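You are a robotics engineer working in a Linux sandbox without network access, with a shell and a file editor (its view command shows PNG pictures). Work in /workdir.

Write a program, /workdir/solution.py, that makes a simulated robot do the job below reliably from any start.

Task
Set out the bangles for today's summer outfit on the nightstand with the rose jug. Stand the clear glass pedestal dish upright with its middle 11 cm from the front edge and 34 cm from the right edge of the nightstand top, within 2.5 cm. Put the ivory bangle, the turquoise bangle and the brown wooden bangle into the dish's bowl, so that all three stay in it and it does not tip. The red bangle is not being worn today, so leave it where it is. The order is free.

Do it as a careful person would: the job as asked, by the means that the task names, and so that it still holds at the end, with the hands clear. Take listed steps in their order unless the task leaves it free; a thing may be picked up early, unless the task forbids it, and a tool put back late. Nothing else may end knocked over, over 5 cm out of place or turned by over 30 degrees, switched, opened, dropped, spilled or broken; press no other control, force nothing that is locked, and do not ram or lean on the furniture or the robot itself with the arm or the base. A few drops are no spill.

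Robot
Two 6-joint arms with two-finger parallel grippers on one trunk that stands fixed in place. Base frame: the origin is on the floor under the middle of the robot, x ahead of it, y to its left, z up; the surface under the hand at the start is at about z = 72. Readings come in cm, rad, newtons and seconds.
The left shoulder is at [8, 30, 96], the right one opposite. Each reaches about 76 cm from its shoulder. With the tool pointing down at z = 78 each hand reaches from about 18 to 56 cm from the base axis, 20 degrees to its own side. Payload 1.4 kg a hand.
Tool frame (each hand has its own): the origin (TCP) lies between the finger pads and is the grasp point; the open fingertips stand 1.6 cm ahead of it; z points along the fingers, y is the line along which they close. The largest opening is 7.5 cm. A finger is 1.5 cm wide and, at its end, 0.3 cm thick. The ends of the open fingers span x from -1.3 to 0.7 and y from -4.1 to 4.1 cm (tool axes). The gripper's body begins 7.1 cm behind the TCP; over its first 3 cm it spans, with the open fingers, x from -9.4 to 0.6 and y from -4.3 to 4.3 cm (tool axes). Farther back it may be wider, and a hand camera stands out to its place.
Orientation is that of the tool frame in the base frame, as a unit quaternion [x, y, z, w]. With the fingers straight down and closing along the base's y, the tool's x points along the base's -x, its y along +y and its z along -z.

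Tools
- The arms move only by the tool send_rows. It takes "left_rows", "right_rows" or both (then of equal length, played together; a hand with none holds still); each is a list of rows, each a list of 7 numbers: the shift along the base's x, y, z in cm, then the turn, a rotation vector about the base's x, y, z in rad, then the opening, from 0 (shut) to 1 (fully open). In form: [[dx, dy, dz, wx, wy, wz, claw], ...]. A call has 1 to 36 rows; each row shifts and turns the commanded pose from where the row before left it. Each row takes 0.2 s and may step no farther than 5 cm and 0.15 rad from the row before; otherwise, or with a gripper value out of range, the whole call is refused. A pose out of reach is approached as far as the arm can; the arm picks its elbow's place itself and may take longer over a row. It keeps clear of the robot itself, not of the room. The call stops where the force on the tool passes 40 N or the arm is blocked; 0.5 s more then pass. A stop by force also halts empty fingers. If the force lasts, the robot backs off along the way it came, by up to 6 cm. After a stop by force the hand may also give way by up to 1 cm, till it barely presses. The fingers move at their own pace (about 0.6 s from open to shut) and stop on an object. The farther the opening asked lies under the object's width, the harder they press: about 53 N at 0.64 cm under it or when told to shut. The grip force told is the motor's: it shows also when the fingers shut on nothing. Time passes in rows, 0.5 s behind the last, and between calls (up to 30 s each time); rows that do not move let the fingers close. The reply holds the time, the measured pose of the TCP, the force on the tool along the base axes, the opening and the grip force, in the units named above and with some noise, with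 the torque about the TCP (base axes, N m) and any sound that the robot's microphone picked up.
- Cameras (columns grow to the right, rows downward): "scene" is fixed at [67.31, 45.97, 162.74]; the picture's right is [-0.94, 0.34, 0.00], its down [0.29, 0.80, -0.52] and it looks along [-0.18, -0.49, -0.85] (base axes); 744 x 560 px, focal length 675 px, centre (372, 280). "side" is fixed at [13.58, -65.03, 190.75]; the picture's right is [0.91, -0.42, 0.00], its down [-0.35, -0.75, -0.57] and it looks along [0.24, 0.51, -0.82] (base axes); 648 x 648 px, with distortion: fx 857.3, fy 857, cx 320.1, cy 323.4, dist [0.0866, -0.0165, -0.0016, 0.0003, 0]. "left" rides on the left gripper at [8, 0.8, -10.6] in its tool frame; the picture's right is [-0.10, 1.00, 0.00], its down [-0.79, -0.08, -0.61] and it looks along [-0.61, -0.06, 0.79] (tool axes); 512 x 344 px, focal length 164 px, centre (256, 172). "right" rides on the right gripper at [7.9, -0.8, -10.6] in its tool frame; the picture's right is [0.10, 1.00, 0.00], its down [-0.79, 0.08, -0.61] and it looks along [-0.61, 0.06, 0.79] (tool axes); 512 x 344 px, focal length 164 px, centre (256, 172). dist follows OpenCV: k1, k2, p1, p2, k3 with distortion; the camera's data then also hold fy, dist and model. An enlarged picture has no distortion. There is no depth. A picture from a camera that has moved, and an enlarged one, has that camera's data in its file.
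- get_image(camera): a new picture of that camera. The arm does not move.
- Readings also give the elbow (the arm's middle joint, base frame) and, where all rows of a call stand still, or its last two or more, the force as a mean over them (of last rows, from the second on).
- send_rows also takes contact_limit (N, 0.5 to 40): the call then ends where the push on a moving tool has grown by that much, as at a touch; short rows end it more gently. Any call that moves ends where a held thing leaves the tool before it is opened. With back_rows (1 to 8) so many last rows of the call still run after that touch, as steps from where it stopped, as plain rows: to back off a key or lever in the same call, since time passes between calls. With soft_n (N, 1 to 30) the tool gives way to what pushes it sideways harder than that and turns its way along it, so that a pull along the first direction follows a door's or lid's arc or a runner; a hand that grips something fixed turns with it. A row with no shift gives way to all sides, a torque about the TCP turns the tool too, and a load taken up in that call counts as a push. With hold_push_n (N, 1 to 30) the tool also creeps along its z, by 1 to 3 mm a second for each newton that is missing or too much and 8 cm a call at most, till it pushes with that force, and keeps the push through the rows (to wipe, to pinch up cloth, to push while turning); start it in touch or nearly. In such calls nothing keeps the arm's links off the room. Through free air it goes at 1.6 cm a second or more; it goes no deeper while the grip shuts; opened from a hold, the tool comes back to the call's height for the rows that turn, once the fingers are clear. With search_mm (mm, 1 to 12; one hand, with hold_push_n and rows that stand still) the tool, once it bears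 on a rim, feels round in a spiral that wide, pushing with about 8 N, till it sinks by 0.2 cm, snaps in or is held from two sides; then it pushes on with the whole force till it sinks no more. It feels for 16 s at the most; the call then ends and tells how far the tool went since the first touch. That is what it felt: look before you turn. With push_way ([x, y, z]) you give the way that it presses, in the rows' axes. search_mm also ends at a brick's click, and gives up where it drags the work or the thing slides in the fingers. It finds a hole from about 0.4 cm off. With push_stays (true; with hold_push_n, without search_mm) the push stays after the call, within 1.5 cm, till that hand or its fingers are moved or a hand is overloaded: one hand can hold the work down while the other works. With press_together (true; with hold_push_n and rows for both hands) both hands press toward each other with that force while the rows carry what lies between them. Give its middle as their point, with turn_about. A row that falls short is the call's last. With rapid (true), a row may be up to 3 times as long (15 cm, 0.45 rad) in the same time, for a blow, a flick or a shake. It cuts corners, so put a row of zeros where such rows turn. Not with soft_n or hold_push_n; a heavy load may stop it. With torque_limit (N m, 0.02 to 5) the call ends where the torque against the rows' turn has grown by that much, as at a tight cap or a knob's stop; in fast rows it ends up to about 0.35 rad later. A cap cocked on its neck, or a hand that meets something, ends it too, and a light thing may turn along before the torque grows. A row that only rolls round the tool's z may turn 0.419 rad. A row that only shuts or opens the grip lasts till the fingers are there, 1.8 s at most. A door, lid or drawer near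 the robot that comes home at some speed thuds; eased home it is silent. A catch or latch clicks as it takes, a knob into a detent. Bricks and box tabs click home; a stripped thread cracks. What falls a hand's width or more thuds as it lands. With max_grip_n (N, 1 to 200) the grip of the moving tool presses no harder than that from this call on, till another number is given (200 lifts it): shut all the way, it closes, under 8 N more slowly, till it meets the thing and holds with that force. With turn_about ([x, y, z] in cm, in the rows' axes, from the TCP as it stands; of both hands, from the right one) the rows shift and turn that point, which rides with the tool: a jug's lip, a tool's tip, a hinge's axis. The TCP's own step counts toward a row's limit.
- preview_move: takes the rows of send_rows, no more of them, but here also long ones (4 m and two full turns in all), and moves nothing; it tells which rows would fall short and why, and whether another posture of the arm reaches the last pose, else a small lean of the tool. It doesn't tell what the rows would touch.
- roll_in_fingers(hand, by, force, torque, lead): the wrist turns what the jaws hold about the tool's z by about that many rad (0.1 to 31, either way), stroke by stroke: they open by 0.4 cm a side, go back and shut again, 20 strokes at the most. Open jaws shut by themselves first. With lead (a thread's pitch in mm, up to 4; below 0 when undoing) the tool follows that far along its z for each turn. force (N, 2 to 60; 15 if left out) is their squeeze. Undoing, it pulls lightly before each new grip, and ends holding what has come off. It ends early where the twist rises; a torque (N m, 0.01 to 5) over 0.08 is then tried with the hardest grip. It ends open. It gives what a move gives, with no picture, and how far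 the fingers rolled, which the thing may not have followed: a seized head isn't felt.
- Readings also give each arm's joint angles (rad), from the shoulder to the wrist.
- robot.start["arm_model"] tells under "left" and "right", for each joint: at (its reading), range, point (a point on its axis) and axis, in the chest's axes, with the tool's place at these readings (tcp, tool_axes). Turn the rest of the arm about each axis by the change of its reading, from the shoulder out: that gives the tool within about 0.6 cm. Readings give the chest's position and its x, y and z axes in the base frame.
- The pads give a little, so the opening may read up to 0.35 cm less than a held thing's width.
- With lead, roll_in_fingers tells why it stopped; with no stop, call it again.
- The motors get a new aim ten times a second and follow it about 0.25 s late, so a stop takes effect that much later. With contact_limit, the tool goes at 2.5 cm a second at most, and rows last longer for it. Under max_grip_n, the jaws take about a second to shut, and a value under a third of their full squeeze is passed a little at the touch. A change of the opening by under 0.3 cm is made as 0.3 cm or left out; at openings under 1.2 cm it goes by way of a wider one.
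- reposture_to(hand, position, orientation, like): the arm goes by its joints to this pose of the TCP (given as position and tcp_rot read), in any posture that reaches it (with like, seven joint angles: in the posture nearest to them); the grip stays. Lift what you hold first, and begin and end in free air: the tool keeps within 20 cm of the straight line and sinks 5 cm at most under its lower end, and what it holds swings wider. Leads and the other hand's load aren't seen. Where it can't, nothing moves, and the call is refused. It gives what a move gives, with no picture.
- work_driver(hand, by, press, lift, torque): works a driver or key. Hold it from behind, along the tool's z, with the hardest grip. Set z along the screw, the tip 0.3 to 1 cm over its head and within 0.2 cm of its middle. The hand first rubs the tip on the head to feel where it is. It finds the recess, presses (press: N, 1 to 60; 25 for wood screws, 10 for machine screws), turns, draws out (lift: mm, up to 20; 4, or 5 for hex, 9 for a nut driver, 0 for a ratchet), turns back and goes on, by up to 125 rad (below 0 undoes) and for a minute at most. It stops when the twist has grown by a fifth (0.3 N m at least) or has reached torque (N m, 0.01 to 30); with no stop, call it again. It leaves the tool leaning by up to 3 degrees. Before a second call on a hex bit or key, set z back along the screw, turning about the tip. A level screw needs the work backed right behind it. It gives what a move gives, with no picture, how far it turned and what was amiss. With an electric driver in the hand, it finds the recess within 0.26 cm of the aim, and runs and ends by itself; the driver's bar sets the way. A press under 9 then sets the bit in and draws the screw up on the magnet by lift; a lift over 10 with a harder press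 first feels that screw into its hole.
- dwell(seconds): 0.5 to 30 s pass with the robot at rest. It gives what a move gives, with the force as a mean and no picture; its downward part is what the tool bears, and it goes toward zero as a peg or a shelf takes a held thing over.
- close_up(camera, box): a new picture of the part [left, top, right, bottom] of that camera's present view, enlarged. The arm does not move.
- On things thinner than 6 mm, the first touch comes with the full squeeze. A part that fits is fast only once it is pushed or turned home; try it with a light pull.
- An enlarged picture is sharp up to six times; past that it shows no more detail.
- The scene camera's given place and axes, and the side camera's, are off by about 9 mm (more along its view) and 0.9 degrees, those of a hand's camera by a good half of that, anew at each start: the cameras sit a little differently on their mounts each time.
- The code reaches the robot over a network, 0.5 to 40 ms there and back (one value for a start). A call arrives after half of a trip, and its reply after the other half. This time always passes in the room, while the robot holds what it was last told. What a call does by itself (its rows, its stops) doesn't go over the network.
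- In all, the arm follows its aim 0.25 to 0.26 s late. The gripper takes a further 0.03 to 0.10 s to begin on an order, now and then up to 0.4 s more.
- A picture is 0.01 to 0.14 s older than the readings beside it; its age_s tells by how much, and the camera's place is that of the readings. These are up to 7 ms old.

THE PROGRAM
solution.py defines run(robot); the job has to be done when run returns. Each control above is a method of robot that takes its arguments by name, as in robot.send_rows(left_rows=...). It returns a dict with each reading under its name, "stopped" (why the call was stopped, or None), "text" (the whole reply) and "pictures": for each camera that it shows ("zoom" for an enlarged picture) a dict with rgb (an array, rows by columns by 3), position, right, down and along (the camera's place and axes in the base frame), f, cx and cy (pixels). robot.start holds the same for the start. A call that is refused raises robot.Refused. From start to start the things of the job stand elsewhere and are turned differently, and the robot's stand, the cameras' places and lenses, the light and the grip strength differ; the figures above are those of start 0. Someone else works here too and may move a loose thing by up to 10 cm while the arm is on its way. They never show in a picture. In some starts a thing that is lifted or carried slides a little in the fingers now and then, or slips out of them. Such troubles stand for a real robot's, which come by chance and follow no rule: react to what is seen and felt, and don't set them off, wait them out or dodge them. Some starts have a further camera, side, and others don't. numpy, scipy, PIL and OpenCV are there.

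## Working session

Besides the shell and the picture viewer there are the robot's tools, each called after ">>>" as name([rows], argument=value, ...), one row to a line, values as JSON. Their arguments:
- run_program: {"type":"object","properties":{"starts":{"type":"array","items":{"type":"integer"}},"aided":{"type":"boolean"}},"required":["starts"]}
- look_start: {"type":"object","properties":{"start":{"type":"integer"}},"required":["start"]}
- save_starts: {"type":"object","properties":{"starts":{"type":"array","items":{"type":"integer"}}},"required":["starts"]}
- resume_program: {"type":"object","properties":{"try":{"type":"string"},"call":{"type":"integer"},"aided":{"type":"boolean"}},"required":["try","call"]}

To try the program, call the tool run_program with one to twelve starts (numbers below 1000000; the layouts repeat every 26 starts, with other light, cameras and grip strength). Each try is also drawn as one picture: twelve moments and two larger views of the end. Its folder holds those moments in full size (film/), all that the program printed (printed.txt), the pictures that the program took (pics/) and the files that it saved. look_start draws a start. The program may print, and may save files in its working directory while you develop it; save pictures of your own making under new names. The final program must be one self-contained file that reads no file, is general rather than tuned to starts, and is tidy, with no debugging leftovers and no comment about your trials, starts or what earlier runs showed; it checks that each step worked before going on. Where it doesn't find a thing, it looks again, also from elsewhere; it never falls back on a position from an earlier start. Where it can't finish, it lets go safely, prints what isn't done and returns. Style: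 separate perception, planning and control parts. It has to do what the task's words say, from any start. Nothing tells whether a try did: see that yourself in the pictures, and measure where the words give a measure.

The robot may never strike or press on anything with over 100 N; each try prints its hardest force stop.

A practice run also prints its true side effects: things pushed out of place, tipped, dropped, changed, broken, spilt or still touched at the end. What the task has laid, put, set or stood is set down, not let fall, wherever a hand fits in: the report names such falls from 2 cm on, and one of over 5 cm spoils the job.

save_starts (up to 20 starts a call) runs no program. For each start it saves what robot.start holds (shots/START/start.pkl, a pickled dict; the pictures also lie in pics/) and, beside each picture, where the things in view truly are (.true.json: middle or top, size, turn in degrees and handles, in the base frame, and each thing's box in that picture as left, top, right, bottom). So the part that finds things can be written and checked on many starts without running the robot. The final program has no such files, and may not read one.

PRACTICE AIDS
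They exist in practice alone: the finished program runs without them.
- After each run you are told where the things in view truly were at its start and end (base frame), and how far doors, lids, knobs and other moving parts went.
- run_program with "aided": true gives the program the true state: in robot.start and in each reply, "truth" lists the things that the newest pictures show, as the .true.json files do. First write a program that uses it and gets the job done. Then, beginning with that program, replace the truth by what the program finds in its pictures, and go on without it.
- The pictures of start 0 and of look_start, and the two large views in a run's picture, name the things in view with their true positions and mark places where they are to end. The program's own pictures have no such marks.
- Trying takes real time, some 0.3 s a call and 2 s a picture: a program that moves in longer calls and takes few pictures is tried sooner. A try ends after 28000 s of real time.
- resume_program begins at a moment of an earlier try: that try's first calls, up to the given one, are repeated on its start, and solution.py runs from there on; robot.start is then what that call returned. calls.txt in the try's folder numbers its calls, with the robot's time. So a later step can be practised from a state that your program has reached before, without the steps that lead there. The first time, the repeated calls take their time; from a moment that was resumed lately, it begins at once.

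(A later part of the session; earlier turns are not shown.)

```bash
cd /workdir/dev; ls; wc -l src/*.py; cat build.sh; cat src/a_head.py src/b_view.py src/c_shapes.py
```

```text
__pycache__
anch.pkl
build.sh
common.py
dbg.py
dviews.pkl
exp.py
frame.py
jumps.py
k0.py
lag.py
lib.py
mem.py
mounts.pkl
mv.sh
o1.txt
o2.txt
rec.py
rows.pkl
src
t1.py
t10.py
t11.py
t2.py
t3.py
t4.py
t5.py
t6.py
t7.py
t8.py
t9.py
v0.py
  108 src/a_head.py
  106 src/b_view.py
  117 src/c_shapes.py
  125 src/d_fit.py
  126 src/e_survey.py
  226 src/f_kin.py
  380 src/h_hand.py
 1188 total
#!/bin/bash
cd /workdir/dev; cat src/*.py > lib.py
"""Stands the glass pedestal dish on its place and lays three bangles into its bowl.

Perception fits the outlines of things of known shape to the pictures, which also corrects the
cameras' poses. Planning picks grasps and ways that keep clear of what was seen. Control moves
the soft arms by what the hand cameras measure. Lengths are in cm, angles in rad.
"""
import cv2
import numpy as np
from scipy import ndimage
from scipy.spatial.transform import Rotation

UP = np.array([0.0, 0.0, 1.0])
TOP_Z = 72.0
GOAL_FROM_FRONT, GOAL_FROM_RIGHT = 11.0, 34.0
WORN = ("ivory bangle", "turquoise bangle", "wooden bangle")


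class Trouble(Exception):
    """A step did not work."""


# ==================================================================================== geometry

def norm(v):
    return np.linalg.norm(v, axis=-1)


def unit(v):
    return v / np.maximum(norm(v), 1e-9)[..., None]


def turn(vector):
    return Rotation.from_rotvec(vector).as_matrix()


def turn_vector(matrix):
    return Rotation.from_matrix(matrix).as_rotvec()


def heading(angle):
    return np.stack([np.cos(angle), np.sin(angle), 0 * angle], -1)


def bearing(v):
    return np.arctan2(v[1], v[0])


def circle(count):
    return heading(np.linspace(0, 2 * np.pi, count, endpoint=False))


def steps(limit, step):
    count = round(limit / step)
    return step * np.arange(-count, count + 1)


def grid(*axes):
    return np.stack(np.meshgrid(*axes, indexing="ij"), -1).reshape(-1, len(axes))


def yaws(limit, step):
    return turn(steps(limit, step)[:, None] * UP)


def leans(limit, step):
    vectors = grid(steps(limit, step), steps(limit, step), [0])
    return turn(vectors[norm(vectors) < limit + 0.3 * step])


class Pose:
    """A place and axes, with what is expected of them and how firmly (3 shifts, 3 turns)."""

    def __init__(self, p=(0, 0, 0), R=None, spread=None):
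        self.p = np.array(p, float)
        self.R = np.eye(3) if R is None else np.array(R, float)
        self.expect(spread)

    def expect(self, spread):
        """Takes the present pose as the expected one. With no spread, a fit leaves it alone."""
        self.p0, self.R0 = self.p, self.R
        self.spread = None if spread is None else np.maximum(spread, 1e-4)

    def deviation(self):
        return np.r_[self.p - self.p0, turn_vector(self.R @ self.R0.T)]

    def nudge(self, step):
        self.p = self.p + step[:3]
        self.R = turn(step[3:]) @ self.R

    def to_world(self, points):
        return points @ self.R.T + self.p

    def to_own(self, points):
        return (points - self.p) @ self.R

    def __matmul__(self, other):
        return Pose(self.to_world(other.p), self.R @ other.R)

    def inverse(self):
        return Pose(-self.p @ self.R, self.R.T)

    def shifted(self, shift):
        return Pose(self.p + shift, self.R)

    def tilt(self):
        return np.arccos(min(abs(self.R[2, 2]), 1))


# ======================================================================== perception: pictures

def camera_pose(picture):
    axes = np.stack([picture["right"], picture["down"], picture["along"]], 1)
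    return Pose(picture["position"], Rotation.from_matrix(axes).as_matrix())


def edge_quality(along, strength):
    """From 0 to 1: how well a gradient stands out of the grain and points the expected way."""
    return (np.maximum(along, 0) ** 2 / (strength ** 2 + 3.0)) ** 3


class View:
    """A picture with its lens and its camera's pose.

    Edges are sought in a channel: "pale" and "vivid" for things that are paler or more vivid
    than what lies behind them, "any" for a change of colour either way.
    """

    def __init__(self, picture, camera):
        self.camera = camera
        self.rgb = np.ascontiguousarray(picture["rgb"], np.uint8)
        self.f = np.array([picture["f"], picture.get("fy", picture["f"])], float)
        self.centre = np.array([picture["cx"], picture["cy"]], float) - 0.5
        self.dist = picture.get("dist")
        self.size = np.array(self.rgb.shape[1::-1])
        self._slopes, self._maps = {}, {}

    def project(self, points):
        d = self.camera.to_own(points)
        n = np.where(d[..., 2:] > 0.5, d[..., :2] / np.maximum(d[..., 2:], 0.5), 9.0)
        if self.dist is not None:
            k1, k2, p1, p2, k3 = self.dist
            x, y = np.clip(n[..., 0], -1, 1), np.clip(n[..., 1], -1, 1)
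            r = x * x + y * y
            g = 1 + r * (k1 + r * (k2 + r * k3))
            n = np.stack([x * g + 2 * p1 * x * y + p2 * (r + 2 * x * x),
                          y * g + p1 * (r + 2 * y * y) + 2 * p2 * x * y], -1)
        return n * self.f + self.centre

    def shows(self, pixels):
        u, v = pixels[..., 0], pixels[..., 1]
        return (u > 2) & (v > 2) & (u < self.size[0] - 3) & (v < self.size[1] - 3)

    def across(self, normals):
        """The picture's direction across the edges that have these normals."""
        return unit((normals @ self.camera.R)[..., :2])

    def cm_per_pixel(self, point):
        return max(self.camera.to_own(point)[2], 3.0) / self.f[0]

    @staticmethod
    def sample(image, pixels):
        places = np.clip(pixels, -9, 9999).astype(np.float32).reshape(-1, pixels.shape[-2], 2)
        return cv2.remap(image, places, None, cv2.INTER_LINEAR).reshape(pixels.shape[:-1] + image.shape[2:])

    def slopes(self, channel):
        """A channel's gradient, in units of the picture's grain."""
        if channel not in self._slopes:
            red, green, blue = colours = np.moveaxis(self.rgb, 2, 0).astype(np.float32, order="C")
            greys = {"pale": [0.3 * green + 0.7 * blue], "vivid": [colours.max(0)], "any": colours}[channel]
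            slopes = np.stack([np.dstack(np.gradient(cv2.GaussianBlur(np.sqrt(grey + 20), (0, 0), 1.2))[::-1])
                               for grey in greys])
            slopes = np.take_along_axis(slopes, norm(slopes).argmax(0)[None, :, :, None], 0)[0]
            self._slopes[channel] = slopes / np.float32(max(np.percentile(norm(slopes), 35), 0.006))
        return self._slopes[channel]

    def edge_maps(self, channel, blur):
        """For each of 16 ways: how much better the edges near each pixel point that way than any other."""
        size = 2 * int(np.clip(round(blur), 1, 14)) + 1
        if self._maps.get(channel, [0])[0] != size:
            slopes = self.slopes(channel)
            strength = norm(slopes)
            disc = cv2.getStructuringElement(cv2.MORPH_ELLIPSE, (size, size))
            qualities = (edge_quality(-slopes @ way[:2], strength) for way in circle(16).astype(np.float32))
            maps = np.stack([cv2.dilate(cv2.blur((100 * quality).astype(np.uint8), (3, 3)), disc)
                             for quality in qualities]).view(np.int8)
            if channel == "any":
                maps = np.maximum(maps, np.roll(maps, 8, 0))
            self._maps[channel] = size, maps - maps.mean(0, np.float32).round().astype(np.int8)
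        return self._maps[channel][1]

    def meet_edges(self, channel, blur, outlines, normals):
        """How well each of many moved copies of one outline lies on edges, give or take blur pixels."""
        way = np.round(bearing(self.across(normals).T) * 8 / np.pi).astype(int) % 16
        pixels = self.project(outlines)
        u, v = np.moveaxis(np.clip(pixels + 0.5, 0, self.size - 1).astype(int), -1, 0)
        return (self.edge_maps(channel, blur)[way, v, u] * self.shows(pixels)).mean(-1) / 100

    def measure_edges(self, channel, points, normals, reach):
        """For each outline point: how far along its normal the picture's edge lies, and its quality."""
        offsets = np.linspace(-reach, reach, 33)
        pixels = self.project(points[:, None] + offsets[:, None] * normals[:, None])
        slopes = self.sample(self.slopes(channel), pixels)
        along = -(slopes * self.across(normals)[:, None]).sum(-1)
        if channel == "any":
            along = np.abs(along)
        before, here, after = along[:, :-2], along[:, 1:-1], along[:, 2:]
        peaks = (here >= before) & (here > after)
        quality = (edge_quality(along, norm(slopes)) * self.shows(pixels))[:, 1:-1] * peaks
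        best = (quality * np.abs(here) ** 0.3 * np.exp(-2 * (offsets[1:-1] / reach) ** 2)).argmax(1)
        at = np.arange(len(points)), best
        fine = 0.5 * (before - after)[at] / np.minimum((before - 2 * here + after)[at], -1e-6)
        return offsets[best + 1] + np.clip(fine, -0.5, 0.5) * (offsets[1] - offsets[0]), quality[at]


# ========================================================================== perception: shapes
# outline(eye) gives the points of a shape's edges as seen from eye, and normals that are square
# to the lines of sight and point to the darker side. slack is how exact the outline is, and bulk
# lists the convex parts that the shape fills. All is in the shape's own frame.

def strokes(starts, ends, count):
    """Points spread along straight lines, and the lines' directions there."""
    runs = np.subtract(ends, starts)
    share = ((np.arange(count) + 0.5) / count)[:, None, None]
    return (starts + share * runs).reshape(-1, 3), np.tile(runs, (count, 1))


def sight_normals(points, tangents, toward, eye):
    normals = unit(np.cross(tangents, points - eye))
    return normals * np.sign((normals * toward).sum(-1, keepdims=True))


def lathe(profile, count=48):
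    """The corners of a turned body, from its (radius, height) pairs."""
    return np.concatenate([radius * circle(count) + height * UP for radius, height in profile])


def octagon(depths, half, low, high, cut):
    """The corners of an octagonal slab in a photo frame that leans back along x."""
    side = [(half - cut, low), (half, low + cut), (half, high - cut), (half - cut, high)]
    corners = [(depth, way * y, z) for depth in depths for y, z in side for way in (1, -1)]
    return np.array(corners) @ turn([0, 0.208, 0]).T + 0.27 * UP


class Solid:
    """A shape of convex parts, each as its corners, a number of outline points and 1 if pale, -1 if dark."""
    channel = "pale"

    def __init__(self, slack, parts, unseen=()):
        self.slack, self.parts = slack, parts
        self.bulk = [corners for corners, _, _ in parts] + list(unseen)

    def outline(self, eye):
        return tuple(map(np.concatenate, zip(*(self.part_outline(eye, *part) for part in self.parts))))

    @staticmethod
    def part_outline(eye, corners, count, shade):
        middle = corners.mean(0)
        sight = unit(middle - eye)
        side = unit(np.cross(sight, UP + [1e-3, 0, 0]))
        seen = (corners - eye) @ np.stack([side, np.cross(sight, side), sight], 1)
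        flat = seen[:, :2] / np.maximum(seen[:, 2:], 0.5)
        loop = cv2.convexHull(flat.astype(np.float32), returnPoints=False).ravel()
        loop = np.r_[loop, loop[0]]
        lengths = np.r_[0, np.cumsum(norm(np.diff(flat[loop], axis=0)))]
        at = np.interp((np.arange(count) + 0.5) / count * lengths[-1], lengths, np.arange(len(loop)))
        starts = corners[loop[at.astype(int)]]
        runs = corners[loop[at.astype(int) + 1]] - starts
        points = starts + runs * (at % 1)[:, None]
        return points, sight_normals(points, runs, shade * (points - middle), eye)


class Torus:
    """A bangle; its origin is its middle."""
    slack = 0.06

    def __init__(self, radius, tube, channel):
        self.radius, self.tube, self.channel = radius, tube, channel
        self.bulk = [lathe([(radius + tube, -tube), (radius + tube, tube)])]

    def outline(self, eye):
        radial = circle(40)
        core = self.radius * radial
        normals = unit(np.cross(np.cross(UP, radial), eye - core))
        normals = np.concatenate([normals, -normals])
        return np.concatenate([core, core]) + self.tube * normals, normals


class Corner:
    """The front and the right edge of the nightstand's top; they run along its y and its x."""
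    channel, slack, bulk = "pale", 0.15, []
    MOULDING = 0.3

    def outline(self, eye):
        front = strokes([[-self.MOULDING, 2, 0]], [[-self.MOULDING, 66, 0]], 48)
        right = strokes([[2, 0, 0]], [[36, 0, 0]], 32)
        points, tangents = map(np.concatenate, zip(front, right))
        return points, sight_normals(points, tangents, [20, 30, 0] - points, eye)


class Fingers:
    """The edges of the two fingers in the tool's frame, at one opening."""
    channel, slack = "any", 0.04
    LINES = ([[0.85, 0.17, 1.38], [0.84, 0.61, -1.39], [0.87, 2.0, -4.88]],
             [[0.66, -0.1, 0.0], [0.58, 0.4, -5.2]],
             [[-0.4, 0.0, 1.3], [-1.64, 0.01, 0.53], [-2.87, 0.07, -1.43]])

    def __init__(self, gap):
        pieces = np.array([pair for line in self.LINES for pair in zip(line, line[1:])]) + [0, gap / 2, 0]
        pieces = np.concatenate([pieces, pieces * [1, -1, 1]])
        self.points, self.tangents = strokes(pieces[:, 0], pieces[:, 1], 10)

    def outline(self, eye):
        return self.points, unit(np.cross(self.tangents, self.points - eye))


CORNER = Corner()
RIM_RADIUS, RIM_HEIGHT, WALL_SLOPE = 5.38, 12.79, 1.01
BOWL = [(1.2, 7.83), (1.72, 8.1), (2.24, 8.46), (2.77, 8.92), (3.29, 9.48), (3.81, 10.14), (4.33, 10.91),
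        (4.86, 11.79), (RIM_RADIUS, RIM_HEIGHT)]
DISH = Solid(0.08, [(lathe(BOWL), 56, 1), (lathe([(3.15, 0), (3.15, 0.44)]), 40, 1)], [lathe([(1, 0), (1, 8)])])
PHOTO_FRAME = Solid(0.15, [(octagon((0, 1.27), 7.25, 0, 18.93, 3.4), 48, 1),
                           (octagon((0.52,), 3.9, 3.46, 15.47, 1.53), 24, -1)],
                    [np.array([(x, y, z) for x, z in ((1.5, 0), (9.5, 0), (4, 13)) for y in (-2, 2)])])
JUG = Solid(0.2, [(lathe([(2.8, 0.3), (4.8, 2.5), (5.7, 4.5), (5.25, 6.5), (4.15, 8.5)]), 40, 1),
                  (lathe([(4.42, 14.0)]), 24, -1)], [lathe([(4.2, 8.5), (5.5, 14), (3, 16.5)])])
LAMP = Solid(0.2, [(lathe([(5.15, 0.2), (6.85, 2.5), (7.25, 5.5), (6.73, 8.5), (5.42, 11.5), (2.9, 14.5)]), 40, 1),
                   (lathe([(8.7, 17.55), (8.25, 34.8)]), 48, 1)])
BANGLE, LIFTED_BANGLE = Torus(3.35, 0.55, "vivid"), Torus(3.35, 0.55, "any")
BANGLES = {**dict.fromkeys(WORN, BANGLE), "red bangle": Torus(3.56, 0.65, "vivid")}
```

```bash
cd /workdir/dev; cat src/d_fit.py src/e_survey.py
```

```text
# ========================================================================= perception: fitting

class Thing(Pose):
    """A shape at a pose."""

    def __init__(self, shape, p=(0, 0, 0), R=None, spread=None):
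        super().__init__(p, R, spread)
        self.shape = shape

    def outline(self, view):
        points, normals = self.shape.outline(self.to_own(view.camera.p))
        return self.to_world(points), normals @ self.R.T

    def edges(self, view, reach):
        """Its outline in a view, the measured offsets from it, their quality and their error."""
        points, normals = self.outline(view)
        error = np.hypot(self.shape.slack, 0.5 * view.cm_per_pixel(points.mean(0)))
        offsets, quality = view.measure_edges(self.shape.channel, points, normals, max(reach, 3 * error))
        return points, normals, offsets, quality, error

    def support(self, view):
        """The share of its outline that the view confirms."""
        _, _, offsets, quality, error = self.edges(view, 0)
        return float(np.mean(quality * np.exp(-0.5 * (offsets / (1.3 * error)) ** 2)))

    def confirmation(self, views):
        """Its support in the two views that show it best."""
        return np.prod(sorted(map(self.support, views))[-2:]) ** 0.5


def fit(sightings, reaches=(0.8, 0.6, 0.4, 0.3, 0.2), cameras=True):
    """Moves the loose ones among the things and cameras till the outlines lie on the pictures' edges.

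    sightings is a list of (thing, view); reaches tells how far each round looks for edges.
    """
    poses = [thing for thing, _ in sightings] + [view.camera for _, view in sightings if cameras]
    loose = list(dict.fromkeys(pose for pose in poses if pose.spread is not None))
    if not loose:
        return
    firmness = np.concatenate([pose.spread for pose in loose]) ** -2.0
    for reach in reaches:
        rows, data = [], []
        for thing, view in sightings:
            points, normals, offsets, quality, error = thing.edges(view, reach)
            block = np.zeros((len(points), len(loose), 6))
            for pose, sign in ((thing, 1), (view.camera, -1)):
                if pose in loose:
                    block[:, loose.index(pose)] = sign * np.hstack([normals, np.cross(points - pose.p, normals)])
            rows.append(block.reshape(len(points), -1))
            data.append(np.stack([offsets, quality, np.full(len(points), error)]))
        rows, (offsets, quality, error) = np.concatenate(rows), np.concatenate(data, 1)
        pull = firmness * np.concatenate([pose.deviation() for pose in loose])
        step = np.zeros(len(firmness))
        for width in (0.8, 0.5, 0.3, 0.2):
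            scale = np.maximum(width * reach, 2 * error)
            weighted = rows.T * (0.5 * quality / error ** 2 / (1 + ((offsets - rows @ step) / scale) ** 2) ** 2)
            step = np.linalg.solve(weighted @ rows + np.diag(firmness), weighted @ offsets - pull)
        for pose, part in zip(loose, step.reshape(-1, 6)):
            pose.nudge(part)


def search(shape, views, places, axes, spread, slop, count, pivot=(0, 0, 0)):
    """Tries a shape at all places and with all axes; gives the best tries, fitted, the best first.

    pivot is the point of the shape that is put at the places; slop is about their spacing.
    """
    scores = np.zeros((len(axes), len(places)))
    cells = np.unique((places - places.min(0)) // 8, axis=0, return_inverse=True)[1].ravel()
    for view in views:
        blur = slop / view.cm_per_pixel(places.mean(0))
        for cell, k in np.ndindex(cells.max() + 1, len(axes)):
            block = places[cells == cell]
            points, normals = Thing(shape, block.mean(0) - axes[k] @ pivot, axes[k]).outline(view)
            outlines = points + (block - block.mean(0))[:, None]
            scores[k, cells == cell] += view.meet_edges(shape.channel, blur, outlines, normals)
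    found = []
    for _ in range(count):
        k, at = np.unravel_index(scores.argmax(), scores.shape)
        scores[:, norm(places - places[at]) < 4 * slop] = -np.inf
        found.append(Thing(shape, places[at] - axes[k] @ pivot, axes[k], spread))
        fit([(found[-1], view) for view in views], slop * np.array([1.6, 1.2, 0.8, 0.6]), cameras=False)
    return sorted(found, key=lambda thing: -sum(map(thing.support, views)))


def align(view, things):
    """Corrects a view's camera by things whose places are known."""
    camera, span = view.camera, 2.5 * view.camera.spread[3]
    vectors = grid(steps(span, span / 6), steps(span, span / 6), steps(span, span / 3)) @ camera.R.T
    turns, scores = turn(vectors), -0.5 * (norm(vectors) / span) ** 2
    for thing in things:
        points, normals = thing.outline(view)
        outlines = (points - camera.p) @ turns + camera.p
        scores += len(points) * view.meet_edges(thing.shape.channel, 0.12 * span * view.f[0], outlines, normals)
    camera.R = turns[scores.argmax()] @ camera.R
    fit([(thing, view) for thing in things], (1.2, 0.8, 0.6, 0.4))


def find_mount(pictures, gaps, nominal):
    """Where a hand's camera truly sits in the tool's frame, and how well the fingers confirm that."""
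    mount = Pose(nominal.p, nominal.R, [0.6] * 3 + [0.005] * 3)
    sightings = [(Thing(Fingers(gap)), View(picture, mount)) for picture, gap in zip(pictures, gaps)]
    shifts = grid(steps(1.5, 0.1), steps(1.5, 0.1), steps(2.4, 0.16)) @ mount.R.T
    scores = np.zeros(len(shifts))
    for fingers, view in sightings:
        points, normals = fingers.outline(view)
        blur = 0.08 / view.cm_per_pixel(fingers.p)
        scores += np.concatenate([view.meet_edges("any", blur, points - part[:, None], normals)
                                  for part in np.array_split(shifts, 30)])
    mount.p = mount.p + shifts[scores.argmax()]
    fit(sightings, (0.3, 0.2, 0.15, 0.15))
    return Pose(mount.p, mount.R), min(fingers.support(view) for fingers, view in sightings)


def find_held(thing, view):
    """A held thing as it now sits in the fingers. It and the view's camera are in the tool's frame."""
    grip = np.array([0, 0, 1.0])
    places = grip + grid(steps(1.2, 0.3), steps(0.3, 0.3), steps(1.2, 0.3))
    slid = search(thing.shape, [view], places, thing.R @ leans(0.6, 0.12), [0.5] * 3 + [0.1] * 3, 0.2, 3,
                  thing.to_own(grip))[0]
    same = Thing(thing.shape, thing.p, thing.R, [0.1] * 3 + [0.03] * 3)
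    fit([(same, view)], (0.3, 0.2, 0.2))
    doubt = 0.12 + 0.4 * norm(turn_vector(slid.R @ same.R.T))
    return slid if slid.support(view) > same.support(view) + doubt else same


# ======================================================================= perception: the scene

ON_TOP = [1, 1, 0.04, 0, 0, 0]
TOP_PLACES = grid(np.arange(28, 82, 0.7), np.arange(-50, 50, 0.7), [TOP_Z])
STANDING = {
    "nightstand": (CORNER, grid(np.arange(20, 54, 0.6), np.arange(-58, -18, 0.6), [TOP_Z]), yaws(0.125, 0.025)),
    "photo frame": (PHOTO_FRAME, TOP_PLACES, yaws(0.6, 0.15)),
    "jug": (JUG, TOP_PLACES, yaws(0, 1)),
    "lamp": (LAMP, TOP_PLACES, yaws(0, 1)),
    "dish": (DISH, TOP_PLACES, yaws(0, 1)),
}
CONFIRMED = 0.35


def colour_of(bangle, view):
    """The name of the bangle whose colour shows within this outline."""
    pixels = view.project(bangle.to_world(bangle.shape.radius * circle(40)))
    red, green, blue = np.median(view.sample(view.rgb, pixels)[view.shows(pixels)], 0) + 1
    if green > 1.25 * red:
        return "turquoise bangle"
    if min(red, green, blue) > 0.68 * max(red, green, blue):
        return "ivory bangle"
    return "wooden bangle" if green - blue > 0.18 * (red - min(green, blue)) else "red bangle"


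def spot_bangles(views):
    """The bangles that lie on the top, by name, each from the view that places it best."""
    places = grid(np.arange(24, 80, 0.45), np.arange(-52, 52, 0.45), [TOP_Z + BANGLE.tube])
    spotted = []
    for view in views:
        for ring in search(BANGLE, [view], places, yaws(0, 1), [1.5] * 3 + [0.06] * 3, 0.4, 8):
            support, sight = ring.support(view), ring.p0 - view.camera.p
            if support > 0.42:
                error = 0.5 + view.camera.spread[3] * (sight @ sight) / max(-sight[2], 1)
                spotted.append(((support - 0.3) / error, colour_of(ring, view), ring.p0))
    return {name: Thing(BANGLES[name], [x, y, TOP_Z + BANGLES[name].tube])
            for _, name, (x, y, _) in sorted(spotted, key=lambda entry: entry[0])}


class Scene:
    """What is known of the nightstand and the things on it."""

    def __init__(self):
        self.things = {}
        self.in_bowl = {}

    @property
    def goal(self):
        return self.things["nightstand"].to_world(np.array([GOAL_FROM_FRONT, GOAL_FROM_RIGHT, 0]))

    def dish_error(self):
        return norm((self.things["dish"].p - self.goal)[:2])

    def missing(self):
        return [name for name in (*STANDING, *WORN) if name not in self.things and name not in self.in_bowl]

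    def pile_height(self):
        """How high the bangles in the bowl reach above the dish's foot."""
        return max([ring.p[2] + 0.5 * BANGLE.radius * np.sin(ring.tilt()) + BANGLE.tube
                    for ring in self.in_bowl.values()], default=0)

    def update(self, views):
        """Checks the known things against these views, and seeks those that are not where they were."""
        known = dict(self.things)
        if known:
            for view in views:
                align(view, known.values())
            self.things = {name: thing for name, thing in known.items()
                           if name == "nightstand" or thing.confirmation(views) > CONFIRMED}
        if not all(name in self.things for name in BANGLES):
            self.things = {**spot_bangles(views), **self.things}
        if not known:
            for view in views:
                align(view, self.things.values())
        self.refit(views, known)
        for name, (shape, places, axes) in STANDING.items():
            if name not in self.things:
                thing = search(shape, views, places, axes, ON_TOP[:5] + [0.1 * (len(axes) > 1)], 0.5, 4)[0]
                if thing.confirmation(views) > CONFIRMED:
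                    self.things[name] = thing
                    self.refit(views, known)
                elif name in known and name != "dish":
                    self.things[name] = known[name]
        for name in BANGLES:
            if name in self.things and self.things[name].confirmation(views) < CONFIRMED:
                del self.things[name]
        self.in_bowl = {name: ring for name, ring in self.in_bowl.items() if name not in self.things}

    def refit(self, views, known):
        """Fits the cameras and the things together; landmarks that are known already stay put."""
        for name, thing in self.things.items():
            if thing is not known.get(name) or name in ("dish", *WORN):
                thing.expect(ON_TOP[:5] + [0.1 * (thing.shape in (CORNER, PHOTO_FRAME))])
        fit([(thing, view) for thing in self.things.values() for view in views], (1.0, 0.7, 0.5, 0.4, 0.3))
        for thing in self.things.values():
            thing.expect(None)

    def track(self, name, whole, close):
        """Measures a thing and a hand's camera from nearby; tells whether the thing is about where it was."""
        old = self.things[name]
        places = old.p + grid(steps(2, 0.25), steps(2, 0.25), [0])
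        thing = search(old.shape, [close], places, [old.R], [0.3] * 3 + [0.02] * 3, 0.25, 2)[0]
        whole.camera.p = whole.camera.p + (old.p - thing.p) * UP
        thing = Thing(old.shape, [*thing.p[:2], old.p[2]], old.R, [0.5, 0.5, 0.04, 0, 0, 0])
        thing.p0 = old.p
        fit([(thing, close)] + [(other, whole) for other in self.things.values() if other is not old],
            (0.5, 0.4, 0.3, 0.2))
        thing.expect(None)
        if thing.support(close) < CONFIRMED:
            return False
        self.things[name] = thing
        return True

    def find_in_bowl(self, name, views):
        """Seeks a bangle on top of what lies in the bowl; tells whether it is there."""
        dish = self.things["dish"]
        low = max(self.pile_height() + 0.2, RIM_HEIGHT - 2.2)
        places = dish.p + grid(steps(1.8, 0.3), steps(1.8, 0.3), low + np.arange(0, 2, 0.3))
        for ring in search(LIFTED_BANGLE, views, places, leans(0.45, 0.15), [0.5] * 3 + [0.1] * 3, 0.2, 4):
            best = max(views, key=ring.support)
            if ring.support(best) > CONFIRMED and colour_of(ring, best) == name:
                self.in_bowl[name] = ring.shifted(-dish.p)
                return True
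        return False
```

```bash
cd /workdir/dev; cat src/f_kin.py
```

```text
# ==================================================================================== planning

DISH_LIFT = 1.4


def tool_axes(azimuth, pitch):
    """The tool's axes when it points down and leans out toward azimuth by pitch."""
    z = np.sin(pitch) * heading(azimuth) - np.cos(pitch) * UP
    y = heading(azimuth + np.pi / 2)
    return np.stack([np.cross(y, z), y, z], 1)


def upright(tool, held):
    """The least turn of the tool's axes with which a held thing is level."""
    normal = (tool @ held).R[:, 2]
    axis = np.cross(normal * np.sign(normal[2]), UP)
    return turn(unit(axis) * np.arcsin(min(norm(axis), 1))) @ tool.R


def placing(tool, held, place):
    """The pose, turned about as tool is, that holds a thing level with its origin at place."""
    axes = upright(tool, held)
    return Pose(place - axes @ held.p, axes)


class Kinematics:
    """An arm's joints, from the model that the robot tells."""

    def __init__(self, start, side):
        model = start["arm_model"][side]
        chest = Pose(start["chest position"], np.array(start["chest axes"]).T)
        live = [i for i, (low, high) in enumerate(model["range"]) if high > low]
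        self.rest = np.array(model["at"])[live]
        self.range = np.array(model["range"])[live] + [0.06, -0.06]
        self.points = chest.to_world(np.array(model["point"])[live])
        self.axes = unit(np.array(model["axis"])[live] @ chest.R.T)
        self.tool = chest @ Pose(model["tcp"], Rotation.from_matrix(np.array(model["tool_axes"]).T).as_matrix())
        self.base = self.points[0]

    def forward(self, angles):
        """The tool's pose, and each joint's point and axis."""
        link, points, axes = Pose(), [], []
        for point, axis, rotation in zip(self.points, self.axes, turn(self.axes * (angles - self.rest)[:, None])):
            points.append(link.to_world(point))
            axes.append(link.R @ axis)
            link = link @ Pose(point - rotation @ point, rotation)
        return link @ self.tool, np.array(points), np.array(axes)

    def inverse(self, pose):
        """Joint angles for a pose, or None where it is out of reach."""
        angles = self.rest
        for _ in range(30):
            tool, points, axes = self.forward(angles)
            error = np.r_[pose.p - tool.p, 20 * turn_vector(pose.R @ tool.R.T)]
            if norm(error) < 0.05:
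                return angles
            jacobian = np.vstack([np.cross(axes, tool.p - points).T, 20 * axes.T])
            step = np.linalg.solve(jacobian.T @ jacobian + np.eye(len(angles)), jacobian.T @ error)
            angles = np.clip(angles + step * min(1, 0.4 / np.abs(step).max()), *self.range.T)
        return None

    def reaches(self, pose):
        """Whether a pose is in reach, with some to spare for the soft joints."""
        spare = 2 * heading(bearing(pose.p - self.base)) + 2 * UP
        return self.inverse(pose.shifted(spare)) is not None and self.inverse(pose) is not None


# Balls (x, y, z, radius) that fill the half open hand, its wrist and its camera, in the tool's frame.
HAND_BALLS = np.array(
    [(x, way * y, z, radius) for way in (1, -1) for x, y, z, radius in (
        (0, 1.8, 0.8, 1.0), (-0.9, 1.8, -1.5, 1.8), (-1.8, 2.2, -4.6, 2.6), (-6.0, 2.2, -5.4, 2.6),
        (-1.6, 2.2, -8.6, 2.8), (-7.2, 2.2, -8.6, 2.8))]
    + [(-4.3, 0, -12, 3.6), (-4.3, 0, -16, 3.6), (-4.3, 0, -21, 4.8), (-9.5, 0, -20.5, 5),
       (3.5, 0, -12, 1.8), (8.8, 0, -11.6, 2.6)])
LOAD_POINTS = {DISH: lathe([(RIM_RADIUS, RIM_HEIGHT), (3.5, 9.7), (3.15, 0)], 14),
               LIFTED_BANGLE: lathe([(BANGLE.radius + BANGLE.tube, -0.3)], 14)}


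def balls(held=None):
    """The hand's balls, with those of a thing that it holds."""
    if held is None:
        return HAND_BALLS
    points = held.to_world(LOAD_POINTS[held.shape])
    return np.vstack([HAND_BALLS, np.c_[points, np.full(len(points), 0.3)]])


class Room:
    """How far each place is from the things on the top and from the wall behind them."""
    CELL, LOW, SIZE = 0.75, np.array([12, -66, 70.0]), np.array([110, 176, 76])
    MARGIN = 4.0

    def __init__(self, scene, *without):
        random = np.random.default_rng(0)
        free, wall = np.ones(self.SIZE, bool), 0
        for name, thing in scene.things.items():
            for corners in thing.shape.bulk:
                ends = corners[random.integers(len(corners), size=(2, 3000))]
                points = thing.to_world(strokes(*ends, 12)[0])
                cells = np.clip(np.round((points - self.LOW) / self.CELL).astype(int), 0, self.SIZE - 1)
                wall = max(wall, cells[:, 0].max() + 4)
                if name not in without:
                    free[tuple(cells.T)] = False
        free[min(wall, self.SIZE[0] - 1):] = False
        self.distances = self.CELL * ndimage.distance_transform_edt(free)

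    def distance(self, points):
        cells = np.moveaxis((points - self.LOW) / self.CELL, -1, 0)
        return ndimage.map_coordinates(self.distances, cells, order=1, mode="nearest")

    def clearance(self, body, places, axes):
        return (self.distance(places[..., None, :] + body[:, :3] @ np.swapaxes(axes, -1, -2)) - body[:, 3]).min(-1)

    def crowding(self, clearance):
        return np.maximum(self.MARGIN - clearance, 0) ** 2 + 20 * np.maximum(1 - clearance, 0)

    def way(self, body, start, end, rise):
        """Poses that lead from start to end clear of the things, with the way's cost and least clearance.

        The way stays between the heights of its ends, or at most rise above them.
        """
        random = np.random.default_rng(0)
        share = np.linspace(0, 1, 31)
        blend = np.maximum(1 - np.abs(3 * share[:, None] - np.arange(4)), 0)
        axes = turn(share[:, None] * turn_vector(end.R @ start.R.T)) @ start.R
        low, high = np.minimum(start.p, end.p) - [4, 14, 0], np.maximum(start.p, end.p) + [1, 14, rise]
        best = np.linspace(start.p, end.p, 4)
        for width in 9 * 0.7 ** np.arange(9):
            tries = np.repeat(best[None], 160, 0)
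            tries[1:, 1:3] = np.clip(tries[1:, 1:3] + width * random.normal(size=(159, 2, 3)), low, high)
            places = blend @ tries
            clearance = self.clearance(body, places, axes)
            lengths = norm(np.diff(places, axis=1))
            crowding = self.crowding(clearance[:, 1:-1])
            costs = (lengths[:, 1:] * (1 + crowding)).sum(1) + 3 * crowding.max(1) + 3 * lengths.max(1)
            best = tries[costs.argmin()]
        return [Pose(best[k], axes[10 * k]) for k in (1, 2, 3)], costs.min(), clearance[costs.argmin()].min()


class Grasp:
    """A hand's plan for one thing: its pose at taking and at leaving it, and the way out of the first."""

    def __init__(self, key, hand, take, leave, out, cost):
        self.key, self.hand, self.take, self.leave, self.out, self.cost = key, hand, take, leave, out, cost


def dish_grasps(scene, hand):
    """Pinches of the rim at a side, with the fingers flat on the bowl's wall."""
    dish, base = scene.things["dish"], hand.kinematics.base
    depth = 1.3 if scene.in_bowl else 1.9
    radial = bearing(dish.p - base)
    for around, lean, way in grid([0.6, 0.8, 1.0, 1.2, 1.4], [0.35, 0.6, 0.85], [1, -1]):
        outward = heading(radial + np.pi + way * around)
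        down = -np.cos(WALL_SLOPE) * outward - np.sin(WALL_SLOPE) * UP
        y = way * (np.cos(WALL_SLOPE) * UP - np.sin(WALL_SLOPE) * outward)
        z = np.cos(lean) * down + np.sin(lean) * way * np.cross(UP, outward)
        tips = dish.p + (RIM_RADIUS - 0.13) * outward + (RIM_HEIGHT - 0.1) * UP + depth * down
        take = Pose(tips - 1.6 * z, np.stack([np.cross(y, z), y, z], 1))
        swing = turn((bearing(scene.goal - base) - radial) * UP)
        leave = Pose(scene.goal + swing @ (take.p - dish.p), swing @ take.R)
        cost = 4 * abs(around - 1) + 8 * abs(lean - 0.5)
        yield Grasp((hand.side, around, lean, way), hand, take, leave, -z, cost)


def bangle_grasps(scene, hand, name, place):
    """Pinches of the band at a side, with one finger inside and the tips on the top."""
    ring, base = scene.things[name], hand.kinematics.base
    for pitch, aside, way in grid([0.3, 0.42, 0.54, 0.66], steps(0.8, 0.4), [1, -1]):
        poses = []
        for middle, azimuth in ((ring.p, bearing(ring.p - base) + aside), (place, bearing(place - base))):
            axes = tool_axes(azimuth, pitch)
            height = 0.5 * np.sin(pitch) + 1.6 * np.cos(pitch) - BANGLE.tube
            poses.append(Pose(middle + way * BANGLE.radius * axes[:, 1] - 0.5 * heading(azimuth) + height * UP, axes))
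        cost = 12 * abs(pitch - 0.3) + 4 * abs(aside) + 0.2 * norm(ring.p - base)
        yield Grasp((hand.side, pitch, aside, way), hand, *poses, UP, cost)


def workable(grasps, taking, leaving, count):
    """The best few grasps that are in reach and keep clear; taking and leaving are rooms."""
    rated = []
    for grasp in grasps:
        poses = [(room, pose.shifted(back * grasp.out))
                 for room, pose in ((taking, grasp.take), (leaving, grasp.leave)) for back in (0, 4, 8)]
        clearance = np.array([room.clearance(HAND_BALLS, pose.p, pose.R) for room, pose in poses])
        if clearance.min() > 0.3:
            grasp.cost += taking.crowding(clearance).sum()
            rated.append((grasp, [pose for _, pose in poses]))
    found = []
    for grasp, poses in sorted(rated, key=lambda entry: entry[0].cost):
        if len(found) < count and all(grasp.hand.kinematics.reaches(grasp.hand.as_read(pose)) for pose in poses):
            found.append(grasp)
    return found


def plan_dish(scene, hands, barred):
    room = Room(scene, "dish")
    grasps = [grasp for hand in hands for grasp in dish_grasps(scene, hand) if grasp.key not in barred]
    rated = []
    for grasp in workable(grasps, room, room, 6):
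        held = grasp.take.inverse() @ scene.things["dish"]
        _, cost, clearance = room.way(balls(Thing(DISH, held.p, held.R)), grasp.take.shifted(DISH_LIFT * UP),
                                      grasp.leave.shifted(DISH_LIFT * UP), 0)
        if clearance > 0.3:
            rated.append((grasp.cost + 0.3 * cost, grasp))
    if not rated:
        raise Trouble("no hand can take the dish to its place")
    return min(rated, key=lambda entry: entry[0])[1]


def plan_bangle(scene, hands, barred, name, place):
    grasps = [grasp for hand in hands for grasp in bangle_grasps(scene, hand, name, place) if grasp.key not in barred]
    found = workable(grasps, Room(scene, name), Room(scene, name, "dish"), 1)
    if not found:
        raise Trouble(f"no hand can take the {name}")
    return found[0]


def free_place(scene, near, *without):
    """Where a bangle can lie, close to near and out of the way of the dish."""
    top = scene.things["nightstand"]
    width = max(top.to_own(thing.p)[1] for thing in scene.things.values())
    places = top.to_world(grid(np.arange(6, 17.0), np.arange(7, width + 1), [BANGLE.tube]))
    room = Room(scene, *without)
    tight = np.maximum(7 - room.distance(places), 0) + np.maximum(13 - norm(places - scene.goal), 0)
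    return places[(20 * tight + norm((places - near)[:, :2])).argmin()]
```

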